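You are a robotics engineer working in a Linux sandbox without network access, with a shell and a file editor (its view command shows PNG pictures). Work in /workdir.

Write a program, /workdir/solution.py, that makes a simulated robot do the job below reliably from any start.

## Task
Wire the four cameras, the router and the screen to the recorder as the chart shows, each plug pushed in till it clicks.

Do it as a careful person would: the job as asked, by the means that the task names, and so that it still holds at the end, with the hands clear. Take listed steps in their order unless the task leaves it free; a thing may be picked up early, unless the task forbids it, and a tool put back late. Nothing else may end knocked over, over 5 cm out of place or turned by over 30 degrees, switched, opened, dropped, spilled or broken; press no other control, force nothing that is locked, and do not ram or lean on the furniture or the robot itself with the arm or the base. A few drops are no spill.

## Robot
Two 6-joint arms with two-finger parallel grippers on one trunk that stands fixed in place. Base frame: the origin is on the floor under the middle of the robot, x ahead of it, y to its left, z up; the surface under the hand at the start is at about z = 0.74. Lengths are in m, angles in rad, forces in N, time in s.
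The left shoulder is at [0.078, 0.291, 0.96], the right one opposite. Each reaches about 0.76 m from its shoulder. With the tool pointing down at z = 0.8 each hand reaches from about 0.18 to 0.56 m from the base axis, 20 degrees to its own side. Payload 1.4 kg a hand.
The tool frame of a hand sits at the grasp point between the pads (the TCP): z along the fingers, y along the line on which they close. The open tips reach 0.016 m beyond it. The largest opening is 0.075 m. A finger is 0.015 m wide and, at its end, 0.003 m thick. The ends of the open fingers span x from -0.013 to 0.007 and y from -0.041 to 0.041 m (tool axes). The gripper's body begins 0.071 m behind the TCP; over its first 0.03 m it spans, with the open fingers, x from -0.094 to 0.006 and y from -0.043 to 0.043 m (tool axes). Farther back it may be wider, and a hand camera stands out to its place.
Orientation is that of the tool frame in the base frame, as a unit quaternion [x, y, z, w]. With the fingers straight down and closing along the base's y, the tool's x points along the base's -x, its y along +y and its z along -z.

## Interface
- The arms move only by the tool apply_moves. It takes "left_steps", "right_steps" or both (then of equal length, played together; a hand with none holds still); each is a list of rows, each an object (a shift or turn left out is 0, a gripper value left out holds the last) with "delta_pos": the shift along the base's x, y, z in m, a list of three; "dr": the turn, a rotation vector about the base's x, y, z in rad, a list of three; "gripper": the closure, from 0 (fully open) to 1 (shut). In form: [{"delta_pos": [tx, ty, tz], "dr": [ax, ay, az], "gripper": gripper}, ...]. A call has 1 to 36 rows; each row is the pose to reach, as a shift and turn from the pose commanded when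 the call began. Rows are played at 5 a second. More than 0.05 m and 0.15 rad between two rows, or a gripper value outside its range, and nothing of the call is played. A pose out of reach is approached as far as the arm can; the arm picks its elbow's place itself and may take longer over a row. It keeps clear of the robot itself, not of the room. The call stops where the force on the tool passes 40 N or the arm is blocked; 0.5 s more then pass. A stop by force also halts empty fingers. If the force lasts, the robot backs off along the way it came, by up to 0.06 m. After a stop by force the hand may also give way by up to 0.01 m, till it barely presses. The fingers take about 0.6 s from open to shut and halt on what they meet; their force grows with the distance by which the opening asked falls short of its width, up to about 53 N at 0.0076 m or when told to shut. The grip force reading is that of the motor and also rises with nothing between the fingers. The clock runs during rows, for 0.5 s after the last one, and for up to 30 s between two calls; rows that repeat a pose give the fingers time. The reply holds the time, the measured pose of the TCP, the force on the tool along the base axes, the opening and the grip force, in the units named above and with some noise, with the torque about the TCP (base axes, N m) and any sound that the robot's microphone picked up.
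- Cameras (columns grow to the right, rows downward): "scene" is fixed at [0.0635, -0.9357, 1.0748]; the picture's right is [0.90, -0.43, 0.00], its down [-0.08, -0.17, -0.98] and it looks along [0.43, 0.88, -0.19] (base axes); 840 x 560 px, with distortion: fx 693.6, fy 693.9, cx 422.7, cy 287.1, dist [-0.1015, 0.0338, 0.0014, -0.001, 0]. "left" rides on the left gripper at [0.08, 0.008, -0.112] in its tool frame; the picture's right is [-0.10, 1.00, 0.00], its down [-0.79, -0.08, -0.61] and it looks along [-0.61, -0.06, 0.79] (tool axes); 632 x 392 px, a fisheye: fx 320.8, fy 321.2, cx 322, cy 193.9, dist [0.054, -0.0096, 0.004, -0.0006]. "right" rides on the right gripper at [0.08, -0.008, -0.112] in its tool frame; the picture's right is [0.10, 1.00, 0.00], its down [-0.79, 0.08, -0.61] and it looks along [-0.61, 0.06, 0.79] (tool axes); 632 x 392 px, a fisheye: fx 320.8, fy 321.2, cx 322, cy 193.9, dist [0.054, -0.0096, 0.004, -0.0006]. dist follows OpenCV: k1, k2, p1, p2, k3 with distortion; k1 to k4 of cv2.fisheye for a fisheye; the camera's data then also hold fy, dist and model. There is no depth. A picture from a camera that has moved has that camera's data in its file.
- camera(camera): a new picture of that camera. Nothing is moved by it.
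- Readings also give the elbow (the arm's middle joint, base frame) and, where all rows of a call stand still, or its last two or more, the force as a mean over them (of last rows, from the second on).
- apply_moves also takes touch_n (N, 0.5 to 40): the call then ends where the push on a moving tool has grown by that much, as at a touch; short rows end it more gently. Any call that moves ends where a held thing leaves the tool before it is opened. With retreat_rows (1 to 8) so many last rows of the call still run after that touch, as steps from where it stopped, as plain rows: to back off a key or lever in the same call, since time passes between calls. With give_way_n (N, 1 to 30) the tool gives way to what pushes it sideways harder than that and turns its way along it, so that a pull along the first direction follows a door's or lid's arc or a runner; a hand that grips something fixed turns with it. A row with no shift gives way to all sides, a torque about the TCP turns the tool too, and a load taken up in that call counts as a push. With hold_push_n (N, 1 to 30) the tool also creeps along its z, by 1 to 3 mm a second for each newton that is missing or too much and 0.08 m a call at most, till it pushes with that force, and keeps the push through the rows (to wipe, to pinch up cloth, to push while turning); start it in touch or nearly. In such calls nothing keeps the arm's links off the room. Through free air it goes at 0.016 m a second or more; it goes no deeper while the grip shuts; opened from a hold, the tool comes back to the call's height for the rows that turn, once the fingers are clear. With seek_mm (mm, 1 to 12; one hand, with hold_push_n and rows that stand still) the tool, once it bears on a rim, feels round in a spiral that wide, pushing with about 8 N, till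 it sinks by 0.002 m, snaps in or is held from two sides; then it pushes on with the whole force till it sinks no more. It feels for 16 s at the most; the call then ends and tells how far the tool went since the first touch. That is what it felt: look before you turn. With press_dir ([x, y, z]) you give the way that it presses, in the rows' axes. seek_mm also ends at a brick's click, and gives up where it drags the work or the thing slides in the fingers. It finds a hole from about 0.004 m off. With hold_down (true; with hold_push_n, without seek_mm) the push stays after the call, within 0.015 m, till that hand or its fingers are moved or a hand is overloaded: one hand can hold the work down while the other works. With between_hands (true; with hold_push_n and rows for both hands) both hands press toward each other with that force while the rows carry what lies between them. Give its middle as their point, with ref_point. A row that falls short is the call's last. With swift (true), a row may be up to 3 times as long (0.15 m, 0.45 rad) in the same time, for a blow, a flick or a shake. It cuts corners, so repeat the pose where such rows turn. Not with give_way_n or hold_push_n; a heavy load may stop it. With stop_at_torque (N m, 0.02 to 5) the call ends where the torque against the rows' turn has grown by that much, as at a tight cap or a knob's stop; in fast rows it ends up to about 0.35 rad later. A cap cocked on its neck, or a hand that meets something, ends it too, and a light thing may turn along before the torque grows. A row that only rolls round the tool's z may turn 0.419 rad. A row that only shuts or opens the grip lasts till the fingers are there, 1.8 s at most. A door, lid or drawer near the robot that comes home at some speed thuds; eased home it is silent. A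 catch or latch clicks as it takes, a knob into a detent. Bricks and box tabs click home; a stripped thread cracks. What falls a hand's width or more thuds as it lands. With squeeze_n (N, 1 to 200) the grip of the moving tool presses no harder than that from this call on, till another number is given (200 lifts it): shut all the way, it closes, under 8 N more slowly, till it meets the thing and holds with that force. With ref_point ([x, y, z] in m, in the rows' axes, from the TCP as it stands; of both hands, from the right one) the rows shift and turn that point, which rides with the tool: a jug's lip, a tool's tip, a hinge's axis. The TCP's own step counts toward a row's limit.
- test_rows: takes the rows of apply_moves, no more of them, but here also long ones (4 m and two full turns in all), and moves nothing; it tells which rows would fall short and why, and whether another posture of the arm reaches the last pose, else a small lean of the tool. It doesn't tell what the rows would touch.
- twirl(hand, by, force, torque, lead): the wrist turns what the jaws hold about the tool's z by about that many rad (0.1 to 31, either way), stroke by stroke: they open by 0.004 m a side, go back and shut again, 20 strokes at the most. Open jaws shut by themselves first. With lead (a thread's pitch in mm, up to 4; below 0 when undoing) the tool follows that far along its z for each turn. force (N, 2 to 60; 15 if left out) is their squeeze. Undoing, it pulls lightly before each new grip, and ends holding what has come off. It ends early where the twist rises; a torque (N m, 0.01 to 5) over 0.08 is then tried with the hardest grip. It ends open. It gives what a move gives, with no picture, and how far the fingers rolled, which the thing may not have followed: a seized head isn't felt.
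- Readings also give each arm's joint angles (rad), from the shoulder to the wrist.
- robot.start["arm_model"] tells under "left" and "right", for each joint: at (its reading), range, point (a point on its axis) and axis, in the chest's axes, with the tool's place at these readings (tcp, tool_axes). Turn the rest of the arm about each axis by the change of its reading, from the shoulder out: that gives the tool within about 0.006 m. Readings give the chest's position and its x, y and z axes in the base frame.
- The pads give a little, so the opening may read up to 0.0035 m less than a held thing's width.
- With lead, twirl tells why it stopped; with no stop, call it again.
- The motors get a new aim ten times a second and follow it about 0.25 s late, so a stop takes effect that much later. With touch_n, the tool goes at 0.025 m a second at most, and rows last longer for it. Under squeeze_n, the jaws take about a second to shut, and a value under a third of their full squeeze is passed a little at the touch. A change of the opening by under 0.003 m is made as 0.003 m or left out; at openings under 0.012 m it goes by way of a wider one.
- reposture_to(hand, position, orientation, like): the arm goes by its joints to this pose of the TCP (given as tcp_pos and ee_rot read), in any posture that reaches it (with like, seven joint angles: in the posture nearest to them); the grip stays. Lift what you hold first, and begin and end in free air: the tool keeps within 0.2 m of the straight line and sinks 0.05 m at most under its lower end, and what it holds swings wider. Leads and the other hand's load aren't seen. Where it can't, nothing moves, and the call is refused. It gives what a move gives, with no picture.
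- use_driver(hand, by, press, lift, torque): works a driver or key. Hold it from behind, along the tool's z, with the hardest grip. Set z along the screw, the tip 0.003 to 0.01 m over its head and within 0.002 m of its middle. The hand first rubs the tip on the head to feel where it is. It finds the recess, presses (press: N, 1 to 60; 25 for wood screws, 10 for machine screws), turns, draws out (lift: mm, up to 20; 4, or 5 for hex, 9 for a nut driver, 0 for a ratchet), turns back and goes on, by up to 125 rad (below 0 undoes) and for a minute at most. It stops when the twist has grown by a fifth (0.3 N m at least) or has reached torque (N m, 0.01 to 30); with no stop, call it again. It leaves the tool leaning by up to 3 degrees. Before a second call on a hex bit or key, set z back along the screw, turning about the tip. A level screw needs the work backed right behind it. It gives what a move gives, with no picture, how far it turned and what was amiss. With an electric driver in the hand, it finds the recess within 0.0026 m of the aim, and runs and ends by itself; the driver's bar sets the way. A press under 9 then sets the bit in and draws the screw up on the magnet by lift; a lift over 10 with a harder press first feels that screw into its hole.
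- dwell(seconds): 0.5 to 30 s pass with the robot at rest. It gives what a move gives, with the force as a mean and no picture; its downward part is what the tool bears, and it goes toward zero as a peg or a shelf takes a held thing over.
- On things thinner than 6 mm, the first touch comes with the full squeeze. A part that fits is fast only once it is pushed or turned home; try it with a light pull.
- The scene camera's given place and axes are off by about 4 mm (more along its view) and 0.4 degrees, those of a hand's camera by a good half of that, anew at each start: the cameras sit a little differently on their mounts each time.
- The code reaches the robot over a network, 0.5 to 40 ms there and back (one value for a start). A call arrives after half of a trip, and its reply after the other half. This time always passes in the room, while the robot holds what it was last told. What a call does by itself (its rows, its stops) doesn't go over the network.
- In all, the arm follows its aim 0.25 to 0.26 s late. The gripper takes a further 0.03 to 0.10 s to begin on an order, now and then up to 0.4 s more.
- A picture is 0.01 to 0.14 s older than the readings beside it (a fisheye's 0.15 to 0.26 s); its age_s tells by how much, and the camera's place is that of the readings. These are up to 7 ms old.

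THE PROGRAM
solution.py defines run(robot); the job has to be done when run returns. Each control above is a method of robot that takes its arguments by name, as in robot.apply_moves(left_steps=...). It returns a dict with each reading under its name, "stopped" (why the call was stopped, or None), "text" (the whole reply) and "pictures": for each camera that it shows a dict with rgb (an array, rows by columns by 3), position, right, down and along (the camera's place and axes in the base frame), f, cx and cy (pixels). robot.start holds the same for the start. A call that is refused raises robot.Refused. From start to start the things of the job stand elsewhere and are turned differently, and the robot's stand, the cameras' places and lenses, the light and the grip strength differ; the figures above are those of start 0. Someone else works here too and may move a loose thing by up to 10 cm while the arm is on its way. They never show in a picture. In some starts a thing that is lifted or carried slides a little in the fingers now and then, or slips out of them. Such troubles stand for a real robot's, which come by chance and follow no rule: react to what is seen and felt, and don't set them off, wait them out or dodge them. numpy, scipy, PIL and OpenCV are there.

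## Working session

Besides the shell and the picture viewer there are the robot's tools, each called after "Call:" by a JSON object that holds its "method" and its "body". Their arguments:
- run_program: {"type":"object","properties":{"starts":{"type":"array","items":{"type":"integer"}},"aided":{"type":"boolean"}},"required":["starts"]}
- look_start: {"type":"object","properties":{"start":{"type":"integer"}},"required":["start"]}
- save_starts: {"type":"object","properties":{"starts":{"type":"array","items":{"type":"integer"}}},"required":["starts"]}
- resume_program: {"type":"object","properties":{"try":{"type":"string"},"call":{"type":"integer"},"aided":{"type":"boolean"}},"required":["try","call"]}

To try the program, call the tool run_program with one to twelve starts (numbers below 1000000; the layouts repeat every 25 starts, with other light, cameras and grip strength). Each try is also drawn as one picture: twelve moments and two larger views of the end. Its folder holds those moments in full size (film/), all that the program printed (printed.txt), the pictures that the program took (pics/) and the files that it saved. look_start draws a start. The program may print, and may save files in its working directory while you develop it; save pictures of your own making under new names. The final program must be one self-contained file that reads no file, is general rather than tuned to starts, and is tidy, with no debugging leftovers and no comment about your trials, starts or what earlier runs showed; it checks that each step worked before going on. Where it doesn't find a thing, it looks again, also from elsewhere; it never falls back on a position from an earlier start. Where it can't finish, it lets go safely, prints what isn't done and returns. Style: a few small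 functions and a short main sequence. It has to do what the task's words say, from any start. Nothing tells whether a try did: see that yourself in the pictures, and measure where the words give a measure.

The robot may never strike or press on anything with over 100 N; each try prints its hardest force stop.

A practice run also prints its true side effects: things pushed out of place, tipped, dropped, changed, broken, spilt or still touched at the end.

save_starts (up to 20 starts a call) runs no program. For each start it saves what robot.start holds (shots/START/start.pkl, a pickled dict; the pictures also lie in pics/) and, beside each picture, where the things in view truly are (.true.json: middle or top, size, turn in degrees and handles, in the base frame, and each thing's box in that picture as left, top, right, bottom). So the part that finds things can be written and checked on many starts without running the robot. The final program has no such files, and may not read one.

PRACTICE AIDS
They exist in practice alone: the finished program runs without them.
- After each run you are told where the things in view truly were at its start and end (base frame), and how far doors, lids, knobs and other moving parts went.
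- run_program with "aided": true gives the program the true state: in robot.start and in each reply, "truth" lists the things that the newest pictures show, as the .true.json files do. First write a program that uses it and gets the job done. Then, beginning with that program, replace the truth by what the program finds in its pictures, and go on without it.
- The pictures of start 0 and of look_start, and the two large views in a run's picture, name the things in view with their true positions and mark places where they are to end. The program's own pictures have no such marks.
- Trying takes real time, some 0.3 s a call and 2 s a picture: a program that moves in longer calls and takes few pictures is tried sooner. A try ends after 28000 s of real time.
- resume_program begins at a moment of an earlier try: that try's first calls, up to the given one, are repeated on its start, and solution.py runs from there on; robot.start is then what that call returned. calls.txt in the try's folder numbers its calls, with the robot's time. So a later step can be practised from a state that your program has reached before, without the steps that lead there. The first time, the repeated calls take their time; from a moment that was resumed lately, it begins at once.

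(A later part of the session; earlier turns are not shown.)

```bash
cd /workdir && cat src/50_arm.py
```

```text
# ---------------------------------------------------------------- moving an arm

class Setback(Exception):
    """A step did not work; the plug has to be looked for anew."""


def fell_short(reply):
    return bool(reply.get("stopped")) or "out of reach" in reply.get("text", "")


class Arm:
    """One arm, moved by true poses in the bench frame."""

    STIFFNESS = np.array([80, 80, 80, 10, 10, 10])         # N m for each rad that a motor lags its aim
    GIVE = np.array([.11, .11, .11, .022, .04, .02])       # how far a link yields for each rad of that lag
    SWAY = .021                                            # the same of the stand, for the wrist's lag
    BACKLASH = np.array([.002, 0, 0, 0, .001, .001])
    LAG = np.array([.0065, .017, .009, .002, .008, .008])  # how far friction holds a moving link back
    TRIM = np.array([.012, .015, .015, .03, .03, .03])     # the most that one move corrects the aim by
    MOST_LAG = .47                                         # beyond this the arm counts as blocked

    def __init__(self, robot, side):
        self.robot, self.side = robot, side
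        self.sign = 1 if side == "left" else -1
        self.model = ArmModel(robot.start, side)
        self.aim = self.motors = self.model.q
        self.slack = np.zeros(6)
        self.clicks = self.pops = 0
        self.read(robot.start)

    def read(self, reply):
        motors = np.array(reply[self.side + "_joint angles"])[JOINTS]
        position, J = slopes(lambda angles: self.model.read_tool(angles).p, motors)
        motors += J.T @ np.linalg.solve(J @ J.T + .02 * np.eye(3), reply[self.side + "_tcp_pos"] - position)
        if fell_short(reply):
            self.aim = motors
        self.slack = np.clip(self.slack + motors - self.motors, -self.BACKLASH, self.BACKLASH)
        self.motors, self.lag, self.clock = motors, self.aim - motors, reply["t"]
        self.model.moved_to(motors - self.slack - self.GIVE * self.lag, -self.SWAY * self.lag[3])
        self.opening, self.squeeze = reply[self.side + "_width"], reply[self.side + "_grasp_force"]
        self.clicks += any(sound in str(reply.get("heard")) for sound in ("snap", "click"))
        self.pops += "pop" in str(reply.get("heard"))

    @property
    def tool(self):
        return self.model.tool(self.model.q)

    @property
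    def shoulder(self):
        return (self.model.bench().inverse() * Pose(self.model.points[0])).spot

    def leeway(self, tool):
        return self.model.leeway(self.model.solve(tool))

    def leeway_above(self, tool):
        """The lesser leeway of this pose and of the one aloft over it."""
        leeway = self.leeway(tool)
        return min(leeway, self.leeway(self.aloft(tool))) if leeway > 0 else leeway

    def angles(self, tool):
        """The joint angles for a pose near the present one."""
        q = self.model.solve(tool, self.model.q)
        if q is None:
            raise Setback("the arm does not reach")
        return q

    def aloft(self, tool):
        """The nearest pose above and before this one from which the hand can travel freely."""
        tool = Pose((min(tool.p[0], -.08), tool.p[1], max(tool.p[2], .085)), tool.R)
        tool = tool.shifted(x=-max(0, tool(hand_points(WIDE_OPEN))[:, 0].max() + .005))
        balls = self.model.BALLS
        before, above = ((self.model.bench() * tool)(balls[:, :3])[:, ::2] - self.model.STAND_EDGE).T
        reach = (balls[:, 3] + .015) ** 2 - np.maximum(before, 0) ** 2
        return tool.shifted(z=np.max(np.sqrt(abs(reach)) - above, where=reach > 0, initial=0))

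    def picture(self):
        picture = self.robot.camera(camera=self.side)["pictures"][self.side]
        return View(picture, self.model.camera(), self.model.mount(), self.opening)

    def look(self):
        view = self.picture()
        self.model.learn(view)
        return view

    def rows(self, a, b):
        """Poses from one set of joint angles to another, each no farther from the last than a row may be."""
        end = self.model.read_tool(b)
        step = self.model.read_tool(a).step_to(end)
        if np.linalg.norm(step[:3]) < .049 and np.linalg.norm(step[3:]) < .145:
            return [end]
        return self.rows(a, (a + b) / 2) + self.rows((a + b) / 2, b)

    def play(self, aims, opening=None):
        """Send the motors through these joint angles; tell whether nothing stopped them."""
        poses = [self.model.read_tool(self.aim)]
        for a, b in zip([self.aim] + aims, aims):
            poses += self.rows(a, b)
        grip = {} if opening is None else {"gripper": float(np.clip(1 - opening / WIDE_OPEN, 0, 1))}
        for first in range(0, len(poses) - 1, 36):
            start, *later = poses[first:first + 37]
            rows = [{"delta_pos": (pose.p - start.p).tolist(), "dr": turn_vector(pose.R @ start.R.T).tolist(), **grip}
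                    for pose in later]
            reply = self.robot.apply_moves(**{self.side + "_steps": rows})
            if fell_short(reply):
                break
        self.aim = aims[-1]
        self.read(reply)
        return not fell_short(reply)

    def set_fingers(self, opening):
        any(self.play([self.aim] * 3, opening) for _ in range(2))

    def aims_for(self, angles):
        """Aims that lead the joints through these angles by as much as friction holds them back."""
        side, aims = np.clip((self.aim - self.model.q) / self.LAG, -1, 1), []
        for a, b in zip([self.model.q] + angles, angles):
            side = np.clip(side + (b - a) / .0015, -1, 1)
            aims.append(b + side * self.LAG)
        return aims

    def follow(self, angles, opening=None, free=True):
        """Go through these joint angles; what is left over after a move in free air corrects the next."""
        arrived = self.play(self.aims_for(angles + angles[-1:]), opening)
        if arrived and free:
            self.aim = self.aim + .8 * np.clip(self.model.q - angles[-1], -self.TRIM, self.TRIM)
        return arrived

    def glide(self, angles, opening=None, free=True):
        """Go from the first of these joint angles through the others, easing into the last."""
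        end, before = angles[-1], angles[-2:][0]
        return self.follow(angles[1:-1] + [end + share * (before - end) for share in (.4, .1, 0)], opening, free)

    def trace(self, q, path, stride=.035):
        """Joint angles from q along straight lines through these poses, and whether they get to the last."""
        angles, last = [q], self.model.tool(q)
        for goal in path:
            step = last.step_to(goal)
            count = int(max(np.linalg.norm(step[:3]) / stride, np.linalg.norm(step[3:]) / .11) + .95)
            for share in np.linspace(0, 1, max(count, goal is path[-1]) + 1)[1:]:
                q = self.model.solve(last.nudged(step * share), angles[-1])
                if self.model.leeway(q) > .02:
                    angles.append(q)
                elif q is not None and self.model.body_gap(q) < min(0, self.model.body_gap(angles[0])) - .002:
                    return angles, False
            last = goal
        return angles, q is angles[-1]

    def move(self, *path, stride=.035, free=True):
        """Go through these poses in straight lines, as far as the arm can; tell whether it got there."""
        angles, reached = self.trace(self.model.q, path, stride)
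        return self.glide(angles, free=free) and reached

    def route(self, path):
        """Joint angles that lead over everything on the table to the path's first pose and along it, or None."""
        model, start, end = self.model, self.aloft(self.tool), self.aloft(path[0])
        up, over = (Pose((*low.p[:2], high.p[2]), low.R) for low, high in ((self.tool, start), (path[0], end)))
        there = model.solve(end)
        if model.leeway(there) < .03:
            return None
        (leaving, _), (arriving, reached) = self.trace(model.q, (up, start)), self.trace(there, (over, *path))
        count = int(max(abs(there - leaving[-1]).max() / .12, np.linalg.norm(end.p - start.p) / .035))
        crossing = [model.solve(self.aloft(model.tool(q)), q) for q in np.linspace(leaving[-1], there, count + 2)[1:-1]]
        angles = leaving + [q for q in crossing if model.leeway(q) > .02] + arriving
        return [a for a, b in zip(angles, angles[1:]) if abs(a - b).max() > .001] + angles[-1:] if reached else None

    def travel(self, *path, opening=None):
        """Go over everything to the path's first pose and along it; tell whether the hand got there."""
        angles = self.route(path)
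        return bool(angles) and self.glide(angles, opening)

    def park(self):
        any(self.travel(parked(self), opening=.05) for _ in range(3))

    def creep(self, goal, run_up):
        """Come to a pose finely: every joint ends on a slow, steady turn."""
        q = self.angles(goal)
        run = q - self.angles(goal.shifted(*run_up))
        run = np.copysign(np.maximum(abs(run), .016), run)
        self.follow([q - share * run for share in np.r_[1, np.linspace(1, 0, 8)]])

    def strain(self, point):
        """How far the aims have to lead for this point of the tool to push along x with one newton."""
        lag = slopes(lambda q: self.model.tool(q)(point), self.model.q)[1][0] / self.STIFFNESS
        return lag * (1 + self.GIVE) - self.SWAY * lag[3] * np.eye(6)[1]

    def push(self, poses, point, first, last):
        """Go through these poses, pushing along x at this point with a force that runs from first to last."""
        strain = self.strain(point)
        forces = np.minimum(np.linspace(first, last, len(poses) + 1)[1:], self.MOST_LAG / abs(strain).max())
        aims = self.aims_for([self.angles(pose) for pose in poses])
        return self.play([aim + force * strain for aim, force in zip(aims, forces)])


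# ---------------------------------------------------------------- keeping clear

# Boxes (lowest and highest corner) round the devices, the cameras' heads, the screen, the aerials and the chart.
FIXTURES = [((0, -.43, 0), (.3, .41, .075)), ((.013, .26, 0), (.3, .395, .165)), ((.013, -.415, 0), (.3, -.28, .165)),
            ((.043, -.275, 0), (.3, -.14, .182)), ((.057, .165, 0), (.3, .24, .133)), ((.128, -.43, 0), (.3, .41, .45))]


def finger_front(z):
    """The x of a finger's sloping front edge, in the tool frame."""
    return np.interp(-z, (-.016, 0, .035, .057), (-.004, -.013, -.048, -.094))


@lru_cache(None)
def hand_points(opening):
    """Points all over the fingers, the gripper's body and its camera, in the tool frame."""
    points = list(product(np.linspace(-.094, .006, 7), np.linspace(-.043, .043, 7), (-.071, -.101)))
    points += product((-.075, -.045, -.015), (-.03, 0, .03), (-.13, -.16, -.2))
    points += product((.068, .085, .1), (-.022, 0, .022), (-.102, -.118, -.134))
    for z in np.linspace(.016, -.064, 11):
        thickness = np.interp(-z, (-.016, .056), (.003, .026))
        for share, side, outer in product(np.linspace(0, 1, 6), (-1, 1), (0, 1)):
            y = side * (opening / 2 + outer * thickness * (1 - .6 * share))
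            points.append((.006 + share * (finger_front(z) - .006), y, z))
    return np.array(points)


class Cell:
    """Both arms, the sockets that they have filled or begun to fill, and where the loose plugs were last seen."""

    def __init__(self, robot):
        self.arms = [Arm(robot, side) for side in ("left", "right")]
        self.busy = None
        self.filled, self.begun = set(), set()
        self.pops_at_click = {}
        self.last_seen = {}
        self.views, self.sightings = [], []

    @property
    def pops(self):
        """How often a plug was heard to come out."""
        return sum(arm.pops for arm in self.arms)

    def from_base(self, x):
        """The x in the bench frame of what is this far ahead of the robot's middle."""
        return x - self.arms[0].model.bench().p[0]

    @property
    def near_limit(self):
        """The x where the table ends, or where the robot's stand keeps the hands off it."""
        return max(TABLE_EDGE + .005, self.from_base(.21))

    def overhang(self, spot):
        """How far this spot lies in under the cords that hang out of sockets."""
        return max([0] + [.11 - abs(spot - 1j * SOCKET_Y[socket]) for socket in self.filled])

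    def anchors(self, colour):
        """Where the cord of this lead leaves its plugs that are home."""
        return [complex(-.04, SOCKET_Y[socket]) for socket in CHART[colour] if socket in self.filled]

    def clearance(self, tool, opening):
        """The least distance from the hand to the devices and to the plugs in them."""
        plugs = [((-.042, SOCKET_Y[name] - .01, .038), (0, SOCKET_Y[name] + .01, .052)) for name in self.filled]
        boxes = np.array(FIXTURES + plugs)
        points = tool(hand_points(round(opening, 3)))[:, None]
        return np.maximum(boxes[:, 0] - points, points - boxes[:, 1]).max(axis=2).min()

    def travel(self, arm, *path, opening=None):
        """Let an arm travel, with the other out of its way."""
        if self.busy is not arm and arm.route(path):
            self.park()
            self.busy = arm
        return self.busy is arm and arm.travel(*path, opening=opening)

    def look_from(self, arm, pose, opening=WIDE_OPEN):
        """Add the view from this pose to the present views; tell whether the hand got there."""
        arrived = self.travel(arm, arm.aloft(pose), opening=opening)
        if arrived:
            self.views.append(arm.look())
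        return arrived

    def park(self):
        """Take the arm that has been working out of the other's way."""
        if self.busy:
            self.busy.park()
        self.busy = None


def parked(arm):
    """A pose where a hand is clear of everything."""
    return arm.model.bench().inverse() * tool_pose((.3, arm.sign * .42, .97), arm.sign * .3, .2)


def find_devices(cell, arm):
    """Let an arm find the row of devices and learn its own errors; tell whether it did."""
    for x, y, tilt in ((.31, .16, .7), (.28, .1, .8), (.33, .22, .6), (.26, .2, .9)):
        arm.move(arm.model.bench().inverse() * tool_pose((x, arm.sign * y - .05, .93), 0, tilt))
        if arm.model.find_bench(arm.picture()):
            cell.busy = arm
            for x, y, yaw, tilt in ((-.14, .1, -.8, .6), (-.2, .05, 0, .3), (-.14, .22, .5, .6)):
                cell.look_from(arm, tool_pose((x, arm.sign * y, .13), arm.sign * yaw, tilt))
            cell.park()
            return True
    return False
```

```bash
cd /workdir && cat src/60_pick.py
```

```text
# ---------------------------------------------------------------- finding a plug

@dataclass
class Job:
    """A socket, the colour of the lead that belongs in it, and how the attempts at it have gone."""
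    colour: str
    socket: str
    attempts: int = 0
    tugs: int = 0          # how often its cord has drawn taut
    laid: bool = False     # whether its plug has been laid down to be taken anew
    failed_part: str = ""  # the part, body or cord, that the last attempt gripped in vain

    @property
    def shape(self):
        return shape_of(self.colour)

    @property
    def other_colours(self):
        return set(CHART) - {self.colour}

    def seen_empty(self, view):
        mouth = [(0, SOCKET_Y[self.socket], SOCKET_Z)]
        hidden = self.colour != "black" and sample(likeness(view, self.colour), view.pixels(mouth))[0] > .5
        return not hidden and any(np.allclose(mark, mouth) for mark in view.marks)

    def plug_at(self, depth):
        """The pose of a plug whose nose is this deep in the socket."""
        return Pose((depth - self.shape.nose - self.shape.half[0], SOCKET_Y[self.socket], SOCKET_Z))

    def whims(self):
        """Numbers that spread more widely with each attempt, to -1 and 1, so that other ways get their turn."""
        chance, spread = np.random.default_rng(self.attempts), np.clip(.25 * (self.attempts - 1), 0, 1)
        while True:
            yield chance.uniform(-spread, spread)


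def lead_spots(cell, colours, unseen=0.):
    """The spots of the table on which leads of these colours lie."""
    spots = np.arange(cell.near_limit, -.02, .003) + 1j * np.arange(-.54, .54, .003)[:, None]
    return spots[covered(cell.views, colours, flat(spots, .003), unseen) > .45]


def cord_end(cell, job):
    """Where the lead's cord runs farthest back over the table, as the sighting of a plug somewhere beyond."""
    spots = lead_spots(cell, [job.colour])
    if not len(spots):
        raise Setback("the lead is not in sight")
    end = spots[(spots * np.exp(1.5j * next(job.whims()))).real.argmin()]
    heading = np.angle(end - spots[abs(abs(spots - end) - .025).argmin()])
    hidden = sum(excess(CORD_LENGTH - .026, abs(end - anchor)) for anchor in cell.anchors(job.colour))
    if end.real > cell.near_limit + .04:
        hidden = min(hidden, .19)
    plug = level(flat(end + (.026 + hidden) * np.exp(1j * heading), LYING_Z), heading)
    return Sighting(plug, 0., cell.views[-1], hidden)


def survey(cell, job):
    """Look over the table, from one place after another, till the loose plugs of the lead are seen."""
    wanted, goal = len(set(CHART[job.colour]) - cell.filled - cell.begun), SOCKET_Y[job.socket]
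    likely = cell.last_seen[job.colour]
    spots = sorted(product((-.17, -.24, -.31), (-.32, -.19, -.06, .06, .19, .32)),
                   key=lambda spot: np.hypot(2 * (spot[0] + .06 - likely.real), spot[1] - likely.imag))
    sightings, cell.views = [], []
    for (x, y), whim in zip(spots, job.whims()):
        arm = cell.arms[bool(y + goal / 3 + .1 * (cell.busy.sign if cell.busy else 0) < 0)]
        farther = excess(cell.from_base(.3), x)
        if cell.look_from(arm, tool_pose((x + farther, y, .14), .4 * whim, max(.3 - 4 * farther, -.2))):
            sightings = distinct(sightings + spot_plugs(cell.views[-1], job.colour))
        if sum(s.quality > .7 for s in sightings) >= wanted or (sightings and len(cell.views) > 3 + job.attempts):
            break
    cell.sightings = sightings[:wanted]
    return cell.sightings


def find_plug(cell, job):
    """Of the lead's loose plugs, the one that was laid ready or else reaches the socket without looping the lead."""
    sightings = survey(cell, job)
    if not sightings and not any(map(job.seen_empty, cell.views)) and job.attempts % 2:
        cell.begun.add(job.socket)
        raise Setback("the plug may be standing in its socket")
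    if not sightings:
        return cord_end(cell, job)
    if job.laid:
        return min(sightings, key=lambda s: abs(s.pose.spot - cell.last_seen[job.colour]))
    forward = sum(s.pose.R[:, 0] for s in sightings)
    from_right = sorted(sightings, key=lambda s: np.cross(forward, s.pose.p)[2])
    return from_right[-1] if job.socket == max(CHART[job.colour], key=SOCKET_Y.get) else from_right[0]


# ---------------------------------------------------------------- taking a plug

PAD = np.array([0, 0, .012])  # the spot between the fingertips that holds a plug's middle
TILTS = (.76, .68, .58, .45, .25, 0, -.3)


@lru_cache(None)
def grip_on(yaw=0., tilt=TILTS[0]):
    """The tool in the frame of the place that it grips."""
    return tool_pose((0, 0, 0), yaw, tilt) * Pose(-PAD)


def can_plug_in(cell, arm, grip, job, margin):
    """Whether this arm, with its tool placed so on the plug, can bring the plug home."""
    along, _, above = grip(PAD)
    if not (abs(along) < .0075 and -.0065 < above < .0045 and .3 < grip.R[0, 2] < .785 and grip.R[1, 1] > 0):
        return False
    home, before = (job.plug_at(depth) * grip for depth in (job.shape.nose, -.05))
    return cell.clearance(home, .026) > margin and min(arm.leeway(home), arm.leeway(arm.aloft(before))) > .1


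def nose_is_free(grip):
    """Whether this grip leaves room for the other hand to take the plug's nose."""
    x, _, z = grip.inverse()((.021, 0, .021))  # where the other hand's open fingertip comes
    on_body = np.linalg.norm(grip(PAD)) < .018
    return on_body and x < finger_front(z) - .003 and grip.R[0, 2] > -.12 and grip.R[1, 1] > 0


def reaches_socket(cell, arm, job):
    return can_plug_in(cell, arm, grip_on(), job, 0)


def arm_for(cell, job):
    """The arm that reaches the socket; of two, the one that is at work."""
    return max(cell.arms, key=lambda arm: (reaches_socket(cell, arm, job), arm is cell.busy))


@dataclass
class Grasp:
    arm: Arm
    opening: float
    yaw: float = 0.
    tilt: float = TILTS[0]
    place: Pose = Pose()  # where the fingers shut, in the plug's frame
    behind: float = 0.    # how far along the cord that is; zero on the plug's body
    direct: bool = False  # whether the plug can go on to its socket without being laid down
    lean: float = 0.      # roll and yaw of the hand against the lying plug, to keep off the devices;
    twist: float = 0.     # the plug comes round to the fingers as they shut

    @property
    def grip(self):
        return grip_on(self.yaw, self.tilt)

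    @property
    def part(self):
        return "cord" if self.behind else "body"

    @property
    def trails(self):
        """Whether the plug is too far along the cord to be lifted, so that it can only be dragged."""
        return self.behind > .29

    @property
    def hoist(self):
        """How high the hand has to be for the plug to hang free."""
        return .025 if self.trails else max(.025, .8 * self.behind)

    def tool(self, plug, above=0., ahead=0.):
        """The tool at the lying plug, or this far back along its way in and forward along the lead."""
        leaning = plug * self.place * level((ahead, 0, 0), self.twist) * Pose(R=turn([self.lean, 0, 0]))
        tool, up = leaning * self.grip, leaning.R[:, 2]
        sunk = max(0, -tool(hand_points(round(self.opening, 3)))[:, 2].min())
        return tool.shifted(*(above + sunk / up[2]) * up)


def hazard(cell, job, place, width, opening):
    """How much lies where the fingertips would come down, and of other leads that they would catch between them."""
    along, across = np.linspace(-.008, .008, 9), np.arange(width / 2 + .004, opening / 2 + .006, .0015)
    beside = place([(x, side * y, .0035 - place.p[2]) for x in along for y in across for side in (-1, 1)])
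    hanging = np.linspace(0, np.interp(place.p[0], (-.14, -.05), (.003, .03)) * bool(cell.filled), 3)
    between = place(list(product(1.4 * along, (-width / 3, 0, width / 3), .4 * width + hanging)))
    return .08 * covered(cell.views, CHART, beside).sum() \
        + min(9, 50 * covered(cell.views, job.other_colours, between).mean())


def places_to_grip(cell, job, sighting):
    """Cost, opening, place and distance behind the plug for grips on its body, and on its cord to pull it clear."""
    body = 2 * job.shape.half[1]
    places = [(2 + 15 * length + 25 * (.042 - opening) + 100 * cell.overhang((sighting.lying * place).spot),
               place, length, .007, opening)
              for place, length in cord_places(cell.views, job.colour, sighting) for opening in (.042, .022)]
    if sighting.quality:
        places += [((along / .008) ** 2 + 40 * (.018 - gap), Pose((along, 0, 0)), 0, body, body + gap)
                   for along in (0, -.004, .004, -.009, .009) for gap in (.018, .012, .008)]
    return [(cost + hazard(cell, job, sighting.lying * place, width, opening), opening, place, length)
            for cost, place, length, width, opening in places]


def grasps(cell, job, sighting):
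    """Ways to take the plug, with their costs."""
    whims = job.whims()
    leans = dict(body=(0, -.15, .15, -.35, .35), cord=(0, -.25, .25, -.55, .55))
    twists = dict(body=(0, -.15, .15, -.3, .3), cord=(0, -.5, .5))
    stances = {part: [(4 * abs(lean) + 2 * abs(twist) + .5 * next(whims), lean, twist)
                      for lean, twist in product(leans[part], twists[part])] for part in twists}
    able = [arm for arm in cell.arms if reaches_socket(cell, arm, job)]
    for cost, opening, place, length in places_to_grip(cell, job, sighting):
        cost += next(whims)
        for arm, yaw, tilt in product(cell.arms, (0, np.pi), TILTS):
            plain = Grasp(arm, opening, yaw, tilt, place, length)
            ready = can_plug_in(cell, arm, place * plain.grip, job, .004)
            plain.direct = ready or (arm in able and nose_is_free(place.shifted(.002, 0, -.003) * plain.grip))
            effort = 2 * abs(tilt - .7) if ready else (3 if plain.direct else 5) + 2 * abs(tilt - .25) + yaw / 4
            effort += 10 * (plain.part == job.failed_part) + .3 * (arm is not cell.busy)
            for awkward, lean, twist in stances[plain.part]:
                yield cost + effort + awkward, replace(plain, opening=opening + .01 * abs(twist), lean=lean, twist=twist)


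def best_grasp(cell, job, sighting):
    """The plainest way to take the plug for which there is room and reach, or None."""
    plug, best, least, hopeless = sighting.lying, None, np.inf, set()
    for cost, grasp in sorted(grasps(cell, job, sighting), key=lambda pair: pair[0]):
        arm = grasp.arm
        kind = arm, grasp.yaw, grasp.tilt, grasp.lean, grasp.twist, round(grasp.behind / .03)
        if cost > least or kind in hopeless:
            continue
        room = min(cell.clearance(grasp.tool(plug, above), grasp.opening) for above in (0, .03, .06))
        leeway = arm.leeway_above(grasp.tool(plug)) if room > .003 else 1
        cost += 8 * excess(.2, leeway) + 100 * excess(.007, room)
        if room < -.008 or leeway < .06:
            hopeless.add(kind)
        elif room > .003 and cost < least:
            best, least = grasp, cost
    return best


def look_closely(cell, job, sighting):
    """See the plug again from right above it; returns that sighting and the way to take the plug."""
    grasp = best_grasp(cell, job, sighting)
    if grasp is None:
        sighting = cord_end(cell, job)
        grasp = best_grasp(cell, job, sighting)
    if grasp is None:
        raise Setback("no hand can get at the plug")
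    plug = sighting.lying
    above = tool_pose((*(plug * grasp.place).p[:2], .09), tool_yaw(grasp.tool(plug)), .25)
    if not any(cell.look_from(grasp.arm, pose, .06) for pose in (above, grasp.tool(plug))):
        raise Setback("the way to the plug is barred")
    again = [s for s in spot_plugs(cell.views[-1], job.colour, plug.p) if abs(s.pose.spot - plug.spot) < .018]
    closer = (again + [sighting])[0]
    better = best_grasp(cell, job, closer)
    return (closer, better) if better else (sighting, grasp)


def look_last(arm, job, sighting):
    """From just above the plug, see that it is still there; returns its pose, tipped if its cord lifts its rear."""
    view, plug = arm.look(), sighting.lying
    spine = view.pixels(plug([(x, 0, 0) for x in np.linspace(-.012, .012, 9)]))
    if sample(likeness(view, job.colour), spine).mean() < .2:
        raise Setback("the plug is not where it was seen")
    fit, found = fit_plug([sighting.view, view], job.colour, plug, (.004, .004, .002, .04, .1, .1), (5, 3, 2))
    pitch = np.clip(-fit.R[2, 0] - .05, 0, .12)
    return level(fit.p, fit.heading) * Pose(R=turn([0, pitch, 0])) if found > .45 else plug


def set_down(grasp, plug):
    """Lower the hand round the plug till the fingertips just touch the table."""
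    arm, plug = grasp.arm, plug.shifted(z=-.003)
    goal = grasp.tool(plug, -.001)
    arm.move(grasp.tool(plug, .012), goal, stride=.005, free=False)
    miss = goal.p - arm.tool.p
    if np.linalg.norm(miss) > .002:
        arm.move(goal.shifted(*np.clip(miss, -.003, .003)), free=False)


def take(cell, job, sighting):
    """Shut the fingers on the plug or its cord."""
    sighting, grasp = look_closely(cell, job, sighting)
    arm, plug = grasp.arm, sighting.lying
    job.failed_part, cell.last_seen[job.colour] = grasp.part, plug.spot
    if not cell.travel(arm, grasp.tool(plug, .06), grasp.tool(plug, .025), opening=grasp.opening):
        raise Setback("the way to the plug is barred")
    if grasp.part == "body":
        plug = look_last(arm, job, sighting)
    set_down(grasp, plug)
    between = Pose(arm.tool.inverse()(plug(grasp.place.p)) * (1, 0, 1), grasp.grip.R.T)
    arm.set_fingers(0)
    held = Held(job, grasp, plug, between * grasp.place.inverse())
    if not (held.gripped() if grasp.part == "body" else .001 < arm.opening < .009):
        raise Setback("the fingers did not close on the lead alone")
    return held


def lift(cell, held):
    """Raise a plug off the table; by its cord, it is first drawn back from under what lies on it."""
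    grasp, plug = held.grasp, held.taken_from
    pulls = (np.clip(grasp.hoist, .05, .1), .05) if grasp.part == "cord" else ()
    ways = [[grasp.tool(plug, above, -pull) for above in (.012, .04)] for pull in pulls]
    free = [way for way in ways if all(cell.clearance(tool, .01) > .005 for tool in way)]
    held.arm.move(*(free[0] if free else [grasp.tool(plug, .04)]), stride=.015)
    if held.taut():
        raise Setback("a cord holds the plug down")


class Held:
    """A plug between the fingers, and where it sits there."""

    def __init__(self, job, grasp, taken_from, in_tool):
        self.job, self.grasp, self.taken_from = job, grasp, taken_from
        self.arm, self.shape, self.views = grasp.arm, job.shape, []
        self.retreat = grasp.tool(taken_from, .01)
        self.sits_at(in_tool)

    def sits_at(self, in_tool):
        self.in_camera = self.as_gripped = self.arm.model.mount().inverse() * in_tool

    @property
    def grip(self):
        return (self.arm.model.mount() * self.in_camera).inverse()

    @property
    def nose(self):
        """The tip of the nose in the tool frame."""
        return self.grip.inverse()((self.shape.half[0] + self.shape.nose, 0, 0))

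    @property
    def nose_error(self):
        """Where the tip of the nose is, from the middle of the socket's mouth."""
        return self.arm.tool(self.nose) - (0, SOCKET_Y[self.job.socket], SOCKET_Z)

    @property
    def depth(self):
        return self.nose_error[0]

    def tool_at(self, depth, aside=0., up=0.):
        """The tool's pose that puts the nose so before or into the socket."""
        return self.job.plug_at(depth).shifted(0, aside, up) * self.grip

    def gripped(self):
        return self.arm.squeeze > 15 and .0095 < self.arm.opening < 2 * self.shape.half[1] + .004

    def check(self):
        if not self.gripped():
            raise Setback("the plug slipped out of the fingers")

    def taut(self):
        """Whether the cord holds the hand back; each time that it does, it may be pulled a little harder."""
        taut = abs(self.arm.lag * (2.2, 2.2, 2.2, 1, 1, 1)).max() > min(.14 + .04 * self.job.tugs, .3)
        self.job.tugs += taut
        return taut

    def lies_flat(self):
        return abs(self.arm.opening + .001 - 2 * self.shape.half[1]) < .0014

    def on_edge(self):
        return self.gripped() and self.arm.opening < 2 * self.shape.half[2] + .0005

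    def measure(self):
        """See where the plug sits in the fingers; tell whether it was seen well."""
        plug, plainness = see_held(self.views, self.job.colour, self.as_gripped)
        seen = plainness > .35 and self.as_gripped.step_to(plug)[4] > -.25
        self.in_camera = plug if seen else self.as_gripped
        return seen

    def move_on(self, length):
        """Take the plug to sit this much farther forward, on the same line of sight."""
        sight_line = unit(self.in_camera.p)
        shift = sight_line * length / (sight_line @ self.in_camera.R[:, 0])
        self.as_gripped = self.as_gripped.shifted(*shift)
        self.in_camera = refine_held(self.views, self.job.colour, self.in_camera.shifted(*shift))

    def slip(self, view):
        """How far the plug's rear has moved in the fingers since it was measured."""
        moves, _, scores = rear_fits([view], self.job.colour, self.in_camera, .009, [0])
        return moves[(scores - .06 * (np.linalg.norm(moves, axis=1) > .002)).argmax()]


# ---------------------------------------------------------------- carrying a plug and laying it down

def carry(cell, held, *path):
    """Travel with a plug in short legs, and back again if a cord draws taut; tell whether it got there."""
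    arm = held.arm
    angles = arm.route(path) or []
    for first in range(0, len(angles) - 1, 3):
        if not arm.glide(angles[first:first + 4], free=first + 4 >= len(angles)):
            raise Setback("the hand is caught")
        if held.taut():
            cell.travel(arm, held.retreat)
            raise Setback("a cord holds the plug back")
    return bool(angles)


def elbow_room(cell, held, spots):
    """How far these spots are from other leads and plugs, from cords that hang out of sockets and from the unseen."""
    taken = lead_spots(cell, held.job.other_colours, unseen=1.)
    hanging = [complex(x, SOCKET_Y[name]) for name in cell.filled for x in np.arange(-.11, 0, .005)]
    twin = [(s.lying * Pose((-back, 0, 0))).spot for s in cell.sightings for back in (0, .03, .06)
            if abs(s.pose.spot - held.taken_from.spot) > .014]
    return cKDTree(flat(np.r_[taken, hanging, twin, 0j], 0)).query(flat(spots, 0))[0]


def places_to_lay(cell, held):
    """Poses for a plug, best first: in the open, toward its socket, and handy for the arm that takes it next."""
    job, grasp, was, taker = held.job, held.grasp, held.taken_from, arm_for(cell, held.job)
    grid = np.meshgrid(np.arange(-.25, -.075, .012), np.arange(-.35, .351, .0125), np.arange(-3, 3.1, .3))
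    x, y, yaw = (values.ravel() for values in grid)
    spot = x + 1j * y
    hand = spot - grasp.behind * np.exp(1j * yaw)
    room = elbow_room(cell, held, spot[:, None] + np.outer(np.exp(1j * yaw), (-.03, -.015, 0, .015))).min(axis=1)
    cost = 150 * excess(.04, room) + 25 * excess(.05, abs(spot - was.spot)) + 4 * abs(spot - was.spot)
    cost += 3 * abs(spot - complex(-.14, SOCKET_Y[job.socket] + .1 * next(job.whims())))
    cost += .6 * abs(wrap(yaw - was.heading)) + 3 * excess(abs(wrap(yaw - np.angle(spot - taker.shoulder))), .5)
    cost += 40 * excess(cell.from_base(.35), x)
    cost += 60 * excess(abs(spot - taker.shoulder), .44) + 60 * excess(abs(hand - held.arm.shoulder), .44)
    cost += 30 * grasp.trails * abs(wrap(yaw - np.angle(was.spot - spot))) + 300 * excess(abs(hand.real + .18), .11)
    for anchor in cell.anchors(job.colour):
        cost += 80 * excess(abs(hand - anchor), max(abs(held.retreat.spot - anchor), .22 if grasp.behind else .36))
        cost += 300 * excess(np.hypot(abs(hand - anchor), grasp.hoist - SOCKET_Z), CORD_LENGTH - grasp.behind)
    return (level((x[k], y[k], LYING_Z + .002), yaw[k]) for k in np.argsort(cost))


def way_down(cell, held):
    """Poses of the tool that lay the plug in a good place; one that was gripped on edge is rolled flat."""
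    arm, grasp, barred = held.arm, held.grasp, Counter()
    roll = held.on_edge() * (-1.) ** held.job.attempts
    for plug, lean in product(places_to_lay(cell, held), (roll, -roll) if roll else (0,)):
        barred[plug.heading, lean] += 1
        if barred[plug.heading, lean] > 20 and barred[plug.heading, lean] % 15:
            continue
        laying = Grasp(arm, .03, grasp.yaw, min(grasp.tilt, .58), Pose((-grasp.behind, 0, 0)), lean=lean)
        way = [laying.tool(plug, 0, ahead).shifted(z=z)
               for ahead, z in ((.04 if grasp.behind else -.03, grasp.hoist), (0, .015), (0, 0))]
        if all(cell.clearance(tool, .03) > .01 and arm.leeway_above(tool) > .1 for tool in way[::2]) and arm.route(way):
            return way
    raise Setback("there is no place to lay the plug")


def let_go(arm):
    arm.set_fingers(arm.opening + .012 if arm.opening > .009 else .034)
    arm.move(arm.tool.shifted(z=.035), stride=.012)


def lay_down(cell, held):
    """Lay the plug down where it can be taken better, after a look at that place."""
    arm = held.arm
    carry(cell, held, arm.aloft(way_down(cell, held)[0]))
    cell.views.append(arm.look())
    *way, end = way_down(cell, held)
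    if not (carry(cell, held, *way) and arm.move(end, stride=.006, free=False)):
        raise Setback("the plug could not be laid where it should")
    let_go(arm)
    cell.last_seen[held.job.colour] = end.spot + held.grasp.behind * np.exp(1j * (tool_yaw(end) - held.grasp.yaw))
    held.job.laid = True
```

```bash
cd /workdir && cat src/65_regrip.py src/70_insert.py src/80_main.py; cat tracer.py hooks.py
```

```text
# ---------------------------------------------------------------- taking a plug anew, with the other hand's help

LOOSE = .036  # an opening in which a plug can be turned


def end_on(helper, roll, back=0.):
    """The helper's tool in the frame of a plug whose nose it holds; without roll it holds the narrow sides."""
    return Pose(R=turn([roll * helper.sign, 0, 0])) * tool_pose((.032 + back, 0, 0), np.pi, np.pi / 2)


def meeting_place(cell, held, helper):
    """A pose for the plug, near where it lay, in which both hands reach it with room to spare; or None."""
    arm = held.arm
    across = turn([0, 0, helper.sign * np.pi / 2]) @ turn([0, -.4, 0])
    plugs = [arm.model.bench().inverse() * Pose((x, arm.sign * y, .87), across)
             for x in (.31, .35, .39) for y in (-.1, -.05, 0, .05, .1, .15)]
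    grips = [(arm, held.grip), (arm, grip_on())]
    grips += [(helper, end_on(helper, roll, back)) for roll in (0, np.pi / 2) for back in (0, .06)]
    for plug in sorted(plugs, key=lambda plug: abs(plug.spot - held.taken_from.spot)):
        if all(cell.clearance(plug * grip, LOOSE) > .02 and hand.leeway(plug * grip) > .2 for hand, grip in grips):
            return plug
    return None


def hold_nose(helper, plug, roll):
    """Let the helper take the nose of a plug in this pose; tell whether it has it."""
    far, near, round_tip, goal = (plug * end_on(helper, roll, back) for back in (.06, .03, .005, 0))
    if not helper.travel(far, near, opening=LOOSE):
        return False
    helper.look()
    helper.creep(round_tip, near.p - round_tip.p)
    helper.set_fingers(.02)
    helper.move(goal, free=False)
    helper.set_fingers(0)
    return helper.opening > .002


def grip_anew(held, plug):
    """Shut the fingers on a plug that the helper holds in about this pose."""
    arm = held.arm
    view = arm.look()
    camera = arm.model.camera()
    seen, plainness = see_held([view], held.job.colour, camera.inverse() * plug, .008)
    goal = Pose(camera(seen.p) if plainness > .3 else plug.p, plug.R) * grip_on()
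    arm.creep(goal, -.008 * goal.R[:, 2])
    arm.set_fingers(0)
    held.grasp = Grasp(arm, LOOSE)
    held.sits_at(grip_on().inverse())


def regrip(cell, held):
    """Have the other hand hold the plug and roll it flat, to take it better; tell whether that was done."""
    arm, helper = held.arm, cell.arms[held.arm.sign > 0]
    place = nose_is_free(held.grip) and meeting_place(cell, held, helper)
    if not (place and carry(cell, held, place * held.grip)):
        return False
    held.check()
    arm.look()
    plug = arm.tool * held.grip.inverse()
    try:
        if not hold_nose(helper, plug, np.pi / 2 if held.lies_flat() or held.on_edge() else np.pi / 4):
            return False
        arm.set_fingers(LOOSE)
        arm.move(plug * grip_on())
        likely = 0 if helper.opening > 2 * held.shape.nose_top + .001 else np.pi / 2
        for roll in (likely, np.pi / 2 - likely, likely, np.pi / 4):
            arm.set_fingers(LOOSE)
            helper.move(plug * end_on(helper, roll))
            grip_anew(held, plug)
            if held.lies_flat():
                return True
        held.check()
        return False
    finally:
        helper.set_fingers(.026)
        helper.move(helper.tool * Pose((0, 0, -.06)))
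        helper.park()


# ---------------------------------------------------------------- plugging in

def inspect(cell, held):
    """See the plug against two patches of the table; tell whether it sits well in the fingers."""
    if not held.lies_flat():
        return False
    arm, held.views = held.arm, []
    (x, y, _), yaw = arm.tool.p, tool_yaw(arm.tool)
    for z, tilt, swing in ((.085, .3, 0), (.1, .4, .25)):
        heading = yaw - np.copysign(swing, yaw)
        pose = tool_pose((min(x, -.05 - .12 * np.cos(heading)), y, z), heading, tilt)
        if not carry(cell, held, arm.aloft(pose)):
            carry(cell, held, arm.aloft(Pose(pose.p, arm.tool.R)))
        held.check()
        held.views.append(arm.look())
    return held.measure() and can_plug_in(cell, arm, held.grip, held.job, -.001)


def feed(held, offset, depth, force):
    """Bring the nose straight forward to this depth, or lightly against what it meets on the way."""
    arm, error = held.arm, held.nose_error
    goals = [arm.tool.shifted(*(x, *offset) - error) for x in np.linspace(error[0], depth, 10)[1:]]
    aims = [arm.aim + arm.angles(goal) - arm.model.q for goal in goals]
    arm.play(aims + [aims[-1] + share * force * arm.strain(held.nose) for share in (.5, 1, 1)])
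    held.check()


def feel_front(held, aside):
    """Touch the device beside the socket, to learn how far the nose stands out; tell whether it was felt."""
    feed(held, (aside, 0), .008, 2)
    held.arm.look()
    depth = held.depth
    if abs(depth) < .01:
        held.move_on(-depth)
    return abs(depth) < .01


def line_up(held, offset):
    """Bring the nose to just before the socket's mouth; tell whether it is there and the plug sits as it did."""
    for _ in range(4):
        held.arm.creep(held.tool_at(-.004, *offset), (-.016, 0, 0))
        held.check()
        if np.linalg.norm(held.slip(held.arm.look())) > .0013:
            return False
        if all(abs(held.nose_error[1:] - offset) < (.0006, .001)):
            break
    return all(abs(held.nose_error[1:] - offset) < .003)


def enter(held, offset):
    """Feed the nose in; if too high, it slides down the front into the socket.  Tell whether it may be in."""
    feed(held, offset, .01, 2)
    depth, _, height = held.nose_error
    return depth > .001 and -.004 < height < .006


def square_up(held):
    """With the nose in the socket, take the plug to lie on the line from its rear face to the socket's middle."""
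    held.check()
    held.in_camera = held.in_camera.shifted(*held.slip(held.arm.look()))
    pitch = held.nose_error[2] / (2 * held.shape.half[0] + held.shape.nose)
    held.in_camera = tipped(held.in_camera, held.shape, .7 * pitch)
    return abs(pitch) < .15


def rocked(held, plug, angle):
    """Poses of the tool that rock the plug once about its nose, up and down and a little from side to side."""
    nose = Pose((held.shape.half[0] + held.shape.nose, 0, 0))
    phases = np.linspace(0, 2 * np.pi, 11 if angle else 5)[1:]
    turns = [Pose(R=turn([0, angle * np.sin(phase), angle / 2 * np.sin(2 * phase)])) for phase in phases]
    return [plug * nose * rock * nose.inverse() * held.grip for rock in turns]


def press_home(cell, held):
    """Push ever harder till the plug clicks or goes no deeper; tell whether it is home."""
    arm, clicks, force = held.arm, held.arm.clicks, 2
    pushes = (6, 0), (10, 0), (13, 0), (16, 0), (16, .03), (19, .03), (22, .04), (24, .02)
    for harder, rock in pushes:
        if arm.clicks > clicks or not square_up(held):
            break
        force = harder * arm.push(rocked(held, held.job.plug_at(held.depth + .002), rock), held.nose, force, harder)
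        if not force or (force >= 10 and held.depth < .001):
            break
    arm.push([arm.tool] * 5, held.nose, force, 0)
    if arm.clicks > clicks and held.depth > .005:
        cell.pops_at_click[held.job.socket] = cell.pops
        return True
    return force == pushes[-1][0] and held.depth > held.shape.nose - .003


def draw_out(held):
    """Draw the nose straight back from the socket."""
    for force in (0, -4):
        depths = np.linspace(max(held.depth, -.014), -.014, 6)
        held.arm.push([held.tool_at(depth) for depth in depths], held.nose, 0, force)
        if held.depth < -.003:
            break
    held.arm.push([held.arm.tool] * 3, held.nose, 0, 0)
    held.check()
    if held.depth > -.003:
        raise Setback("the plug sticks in the socket")


def leave_home(cell, held):
    """Let go of a plug that is home, and see that it stays."""
    let_go(held.arm)
    cell.begun.discard(held.job.socket)
    if held.job.seen_empty(held.arm.look()):
        raise Setback("the plug came out again")
    cell.filled.add(held.job.socket)


def plug_in(cell, held):
    """Carry the plug to its socket, push it home and let go; tell whether that was done."""
    socket = held.job.socket
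    aside = -np.copysign(.009, SOCKET_Y[socket])
    for offset in ((0, .001), (0, .0025), (0, -.0005)):
        if not (inspect(cell, held) or (regrip(cell, held) and inspect(cell, held))):
            return False
        if not carry(cell, held, held.tool_at(-.028, aside), held.tool_at(-.012, aside)):
            continue
        held.arm.look()
        if feel_front(held, aside) and line_up(held, offset):
            cell.begun.add(socket)
            if enter(held, offset) and press_home(cell, held):
                leave_home(cell, held)
                return True
        draw_out(held)
        cell.begun.discard(socket)
    return False


def press_again(cell, job):
    """Grip a plug that stands in its socket and push it straight home."""
    grasp = Grasp(arm_for(cell, job), .034)
    arm, plug = grasp.arm, job.plug_at(job.shape.nose - .002)
    if not cell.travel(arm, grasp.tool(plug, .025), opening=grasp.opening):
        raise Setback("the way to the socket is barred")
    arm.look()
    arm.creep(grasp.tool(plug, -.001), (0, 0, .01))
    arm.set_fingers(0)
    held = Held(job, grasp, plug, grasp.grip.inverse())
    if not held.gripped():
        cell.begun.discard(job.socket)
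        raise Setback("no plug stands in the socket")
    for first, last in pairwise((0, 8, 14, 18, 21, 0)):
        arm.push([arm.tool] * 5, held.nose, first, last)
    leave_home(cell, held)



# ---------------------------------------------------------------- the job

PATIENCE = 5000  # seconds after which no more attempts are begun


def release(cell):
    """After a setback, lower and let go whatever is between the fingers."""
    arm = cell.busy
    if arm and arm.squeeze > 15:
        low = Pose((*arm.tool.p[:2], .04), arm.tool.R)
        if arm.opening > .001 and arm.tool.p[2] > .07 and cell.clearance(low, .03) > .005:
            arm.move(low, stride=.015)
        let_go(arm)


def attempt(cell, job):
    """Plug a loose end of the lead in, or at least lay it where it can be taken better."""
    held = take(cell, job, find_plug(cell, job))
    lift(cell, held)
    if not (held.grasp.direct and held.gripped() and plug_in(cell, held)):
        lay_down(cell, held)
    job.failed_part = ""


def connect(cell, job):
    """Work at a socket for a few attempts; tell whether its plug is home without a lead having been moved."""
    undisturbed = True
    for _ in range(7):
        if job.socket in cell.filled or max(arm.clock for arm in cell.arms) > PATIENCE:
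            break
        try:
            if job.socket in cell.begun:
                press_again(cell, job)
            else:
                undisturbed = False
                attempt(cell, job)
        except Setback as setback:
            print(f"{job.colour} lead to {job.socket}: {setback}")
            release(cell)
        job.attempts += 1
    return undisturbed and job.socket in cell.filled


def note_leads(cell):
    """Note about where the plugs of each lead lie."""
    for colour in CHART:
        places = [s.pose.p[:2] for view in cell.views for s in spot_plugs(view, colour) if s.quality > .62]
        cell.last_seen[colour] = complex(*np.median(places or [(-.25, 0)], axis=0))


def surely_home(cell, job):
    """Whether the plug was heard to click and is not seen to stand out, or else is plainly seen fully in."""
    home, clicked = job.plug_at(job.shape.nose), cell.pops_at_click.get(job.socket) == cell.pops
    near = [view for view in cell.views if len(view.marks) > 3 and abs(view.pose.p[1] - home.p[1]) < .2]
    if not near or any(map(job.seen_empty, near)):
        return False
    plug, found = fit_plug(near, job.colour, home, (.003, .0005, .0005, .02, .02, .02), (3, 2, 2))
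    return home.p[0] - plug.p[0] < (.0025 if clicked else .001) if found > .4 else clicked


def check_seats(cell, jobs):
    """Look along the row of devices; a plug that is not seen to be fully in has to be pressed again."""
    cell.views = []
    for y in (.39, .28, .17, .06, -.06, -.17, -.28, -.39):
        cell.look_from(cell.arms[y < 0], tool_pose((-.13, y, .13), 0, .5))
    doubtful = {job.socket for job in jobs if job.socket in cell.filled and not surely_home(cell, job)}
    cell.filled -= doubtful
    cell.begun |= doubtful


def wire(cell):
    """Wire lead after lead; then check the plugs and make up for what is missing."""
    jobs = [Job(colour, socket) for colour in CHART for socket in CHART[colour]]
    for job in jobs:
        connect(cell, job)
    for _ in range(8):
        check_seats(cell, jobs)
        if all([connect(cell, job) for job in jobs]):
            break


def run(robot):
    cell = Cell(robot)
    for arm in cell.arms:
        arm.move(parked(arm))
    if all(find_devices(cell, arm) for arm in cell.arms):
        note_leads(cell)
        wire(cell)
        cell.park()
    for socket in sorted(set(SOCKET_Y) - cell.filled):
        print(f"not done: no plug is home in {socket}")
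"""Development tracing: wraps functions of core, logs, saves overlays and resume states."""
import sys,os,pickle,time,functools,json
from dev import *
import core
LIMIT=float(open('/workdir/tmp/limit').read()); R=[None]; LAST=[None]; CELL=[None]
def log(*a): print(f'[{R[0].n+R[0].n0:4d} {R[0].t:6.1f}]',*a)
def snap(tag,view,items,box=None,scale=1):
    os.makedirs('dbg',exist_ok=True); im=overlay(view,items,scale,box); cv2.putText(im,f'{R[0].n+R[0].n0} {tag}',(3,14),0,.5,(0,255,0),1)
    cv2.imwrite(f'dbg/{R[0].n+R[0].n0:04d}_{tag}.jpg',im,[1,92])
def after(owner,name):
    def deco(g):
        f=getattr(owner,name,None)
        if f is None: return
        @functools.wraps(f)
        def w(*a,**k):
            r=f(*a,**k)
            try: g(r,*a,**k)
            except Exception as e: print('trace error',name,repr(e))
            return r
        setattr(owner,name,w)
    return deco
exec(open('/workdir/hooks.py').read())
def save(cell,i):
    cell.views=[]
    for a in cell.arms: a.robot=None; a.reply={k:v for k,v in a.reply.items() if k!='pictures'}
    pickle.dump((cell,i),open(f'state_{R[0].moved+R[0].n0}.pkl','wb'))
    for a in cell.arms: a.robot=R[0]
def main(robot,body=None):
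    global LIMIT
    sys.stdout=open('out.txt','w',buffering=1); robot=R[0]=Logged(robot); robot.n0=0; t0=time.time()
    f=core.connect; g=core.check_seats; count=[0]; skip=set()
    core.PATIENCE=LIMIT
    def connect(cell,job):
        if robot.t>LIMIT or job.socket in cell.filled: return True
        CELL[0]=cell; save(cell,count[0]); log('=====',count[0],(job.colour,job.socket),{},'resume at',robot.moved+robot.n0); count[0]+=1; return f(cell,job)
    core.connect=connect
    core.check_seats=lambda cell,jobs: robot.t>LIMIT or g(cell,jobs)
    if not {'left','right'}<=set(robot.start.get('pictures',{})):
        p=sorted(open('/workdir/tmp/resume').read().split(),key=lambda f:abs(max(a.clock for a in pickle.load(open(f,'rb'))[0].arms)-robot.start['t'])); LIMIT=core.PATIENCE=robot.start['t']+float(open('/workdir/tmp/span').read()); cell,i=pickle.load(open(p[0],'rb')); robot.n0=int(p[0].split('_')[-1][:-4]); count[0]=i
        cell.sightings=[]
        for a in cell.arms: a.robot=robot; a.read(robot.start)
        (body or core.wire)(cell)
    else: core.run(robot)
    log('END real %.0f cpu %.0f'%(time.time()-t0,time.process_time()),'missing',set(SOCKET_Y)-CELL[0].filled if CELL[0] else '?')
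@after(core.Arm,'look')
def _(v,arm):
    LAST[0]=v; os.makedirs('views',exist_ok=True)
    pickle.dump(dict(side=arm.side,pose=(v.pose.p,v.pose.R),mount=(v.mount.p,v.mount.R),opening=v.opening,marks=v.marks,focal=v.focal,centre=v.centre,lens=v.lens,png=cv2.imencode('.png',v.rgb)[1]),open(f'views/{R[0].n+R[0].n0:04d}.pkl','wb'))
@after(core,'find_devices')
def _(r,cell,arm): log('devices',arm.side,r,arm.model.state[:9]*1000)
@after(core,'spot_plugs')
def _(r,v,col,near=None):
    log('spot',col,'marks',len(v.marks),[f'{s.pose.p*1000} {np.degrees(s.pose.heading):.0f} q{s.quality:.2f}' for s in r]); snap('spot_'+col,v,[(col,s.pose,'%.2f'%s.quality) for s in r])
@after(core,'best_grasp')
def _(g,cell,job,s): log('no grasp') if g is None else log('grasp',g.arm.side[0],f'at {(s.pose.p[:2]*1000).round()} {np.degrees(s.pose.heading):.0f} q{s.quality:.2f}','D' if g.direct else 'IND','%.0f'%(g.place.p[0]*1000),'t%.2f'%np.arcsin(g.grip.R[0,2]),'rev'*int(g.grip.R[1,1]<0),f'l{g.lean} w{g.twist} o{g.opening*1000:.0f}','leeway %.2f room %.3f hazard %.1f'%(g.arm.leeway(g.tool(s.lying)),cell.clearance(g.tool(s.lying),g.opening),hazard(cell,job,s.lying,2*job.shape.half[1],2*job.shape.half[1]+.012)))
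FIT=[None]
@after(core,'fit_plug')
def _(r,views,col,*a,**k):
    FIT[0]=r
    if r[0].p[2]>.03: log('seat',col,r[0].p*1000,'%.2f'%r[1],len(views))
    elif len(views)>1: log('refined',show(r[0]),'%.2f'%r[1],'marks',len(views[-1].marks)); snap('hover_'+col,views[-1],[(col,r[0],'%.2f'%r[1])],(r[0].p,(200,130)),2)
from t12 import heldim
def gs(g): return f"pad {g(PAD)*1000} tilt {np.arcsin(g.R[0,2]):.2f}"
@after(core.Held,'__init__')
def _(r,h,*a): log('shut',h.arm.opening,h.arm.squeeze,gs(h.grip),'tipz %.1f'%(1000*h.arm.tool(hand_points(.016))[:,2].min()))
def hsnap(tag,v,col,P,t):
    cv2.imwrite(f'dbg/{R[0].n+R[0].n0:04d}_{tag}_{col}.jpg',heldim(v,col,P,[f'{R[0].n+R[0].n0} {tag}',t]),[1,92])
@after(core,'see_held')
def _(r,vs,col,E,*a):
    d=E.step_to(r[0]); log('measure %.2f'%r[1],d[:3]*1000,np.degrees(d[3:]),gs((vs[0].mount*r[0]).inverse())); hsnap('held',vs[-1],col,r[0],'%.2f'%r[1])
@after(core.Held,'slip')
def _(r,h,v):
    log('   slip',r@h.in_camera.R*1000,'marks',len(v.marks),'nose',h.arm.tool(h.nose)*1000); hsnap('slip',v,h.job.colour,h.in_camera.shifted(*r),'')
@after(core.Arm,'push')
def _(r,arm,poses,point,f0,f1): log('   push',f1,'nose',arm.tool(point)*1000,'ang',np.degrees(turn_vector(arm.tool.R@poses[-1].R.T)),arm.reply[arm.side+'_ft_force'])
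@after(core.Arm,'read')
def _(r,arm,reply): arm.reply=reply
@after(core,'enter')
def _(r,h,o): log('enter',r,o,h.nose_error*1000,h.arm.reply[h.arm.side+'_ft_force'])
@after(core,'press_home')
def _(r,cell,h): log('press',r,h.nose_error*1000)
@after(core,'plug_in')
def _(r,cell,h): log('PLUGGED' if r else 'FAILED',h.job.socket)
@after(core,'press_again')
def _(r,cell,job): log('REPRESSED',job.socket,job.socket in cell.filled)
@after(core,'lay_down')
def _(r,cell,h,*a): log('laid',show(h.arm.tool*h.grip.inverse()))
@after(core.Arm,'move')
def _(r,arm,*p,**k):
    if not r: log('move failed',arm.side,show(p[-1]))
@after(core.Arm,'follow')
def _(r,arm,angles,*p,**k):
    e=arm.model.q-angles[-1]
    if abs(e).max()>.045: log('   off',(e*1000).round(),arm.reply[arm.side+'_ft_force'],'tcp',arm.tool.p*1000)
@after(core.Held,'move_on')
def _(r,h,l): log('felt %.1f'%(l*1000))
@after(core,'draw_out')
def _(r,h): log('drawn',r,h.nose_error*1000)
@after(core,'check_seats')
def _(r,cell,jobs): log('doubtful',cell.begun,'open',set(SOCKET_Y)-cell.filled-cell.begun)
@after(core,'carry')
def _(r,cell,h,*p):
    if not r: log('carry failed',h.arm.side,show(p[-1]))
@after(core,'way_down')
def _(r,cell,h): log('way down',r[-1].p*1000,'%.0f'%np.degrees(tool_yaw(r[-1])),'room %.0f'%(1000*elbow_room(cell,h,np.array(r[-1].spot))))
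@after(core.Cell,'travel')
def _(r,cell,arm,*p,**k):
    if not r: log('travel failed',arm.side,show(p[-1]))

@after(core,'meeting_place')
def _(r,cell,h,H): log('meet',r and show(r),'width %.1f'%(h.arm.opening*1000),gs(h.grip))
@after(core,'hold_nose')
def _(r,H,P,roll):
    log('nose',r,'%.1f'%(H.opening*1000),(P.inverse()*H.tool).p*1000)
    if os.path.exists('/workdir/tmp/more'): snap('xnose',H.picture(),[],(H.tool(PAD),(160,130)),2)
@after(core,'grip_anew')
def _(r,h,P): log('anew %.1f'%(h.arm.opening*1000),(P.inverse()*h.arm.tool)(PAD)*1000)
@after(core,'regrip')
def _(r,cell,h): log('REGRIP',r)
@after(core,'best_swing')
def _(r,cell,j,g): log('swing',j.colour,r and [show(p) for p in r])
@after(core,'let_go')
def _(r,arm): log('let go %.1f'%(arm.opening*1000-12),arm.tool.p*1000)
@after(core,'cord_end')
def _(r,cell,j): log('cord end',j.colour,r.pose.p*1000,'%.0f'%np.degrees(r.pose.heading))
@after(core,'note_leads')
def _(r,cell): log('leads',{k:'%.0f,%.0f'%(v.real*1000,v.imag*1000) for k,v in cell.last_seen.items()})
@after(core,'gather')
def _(r,cell,j): log('GATHERED',j.colour,j.attempts,[f'{(s.pose.p[:2]*1000).round()}' for s in cell.sightings])
@after(core,'dress')
def _(r,cell,c): log('DRESSED',c)
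@after(core.Setback,'__init__')
def _(r,s,t): log('setback',t)
```

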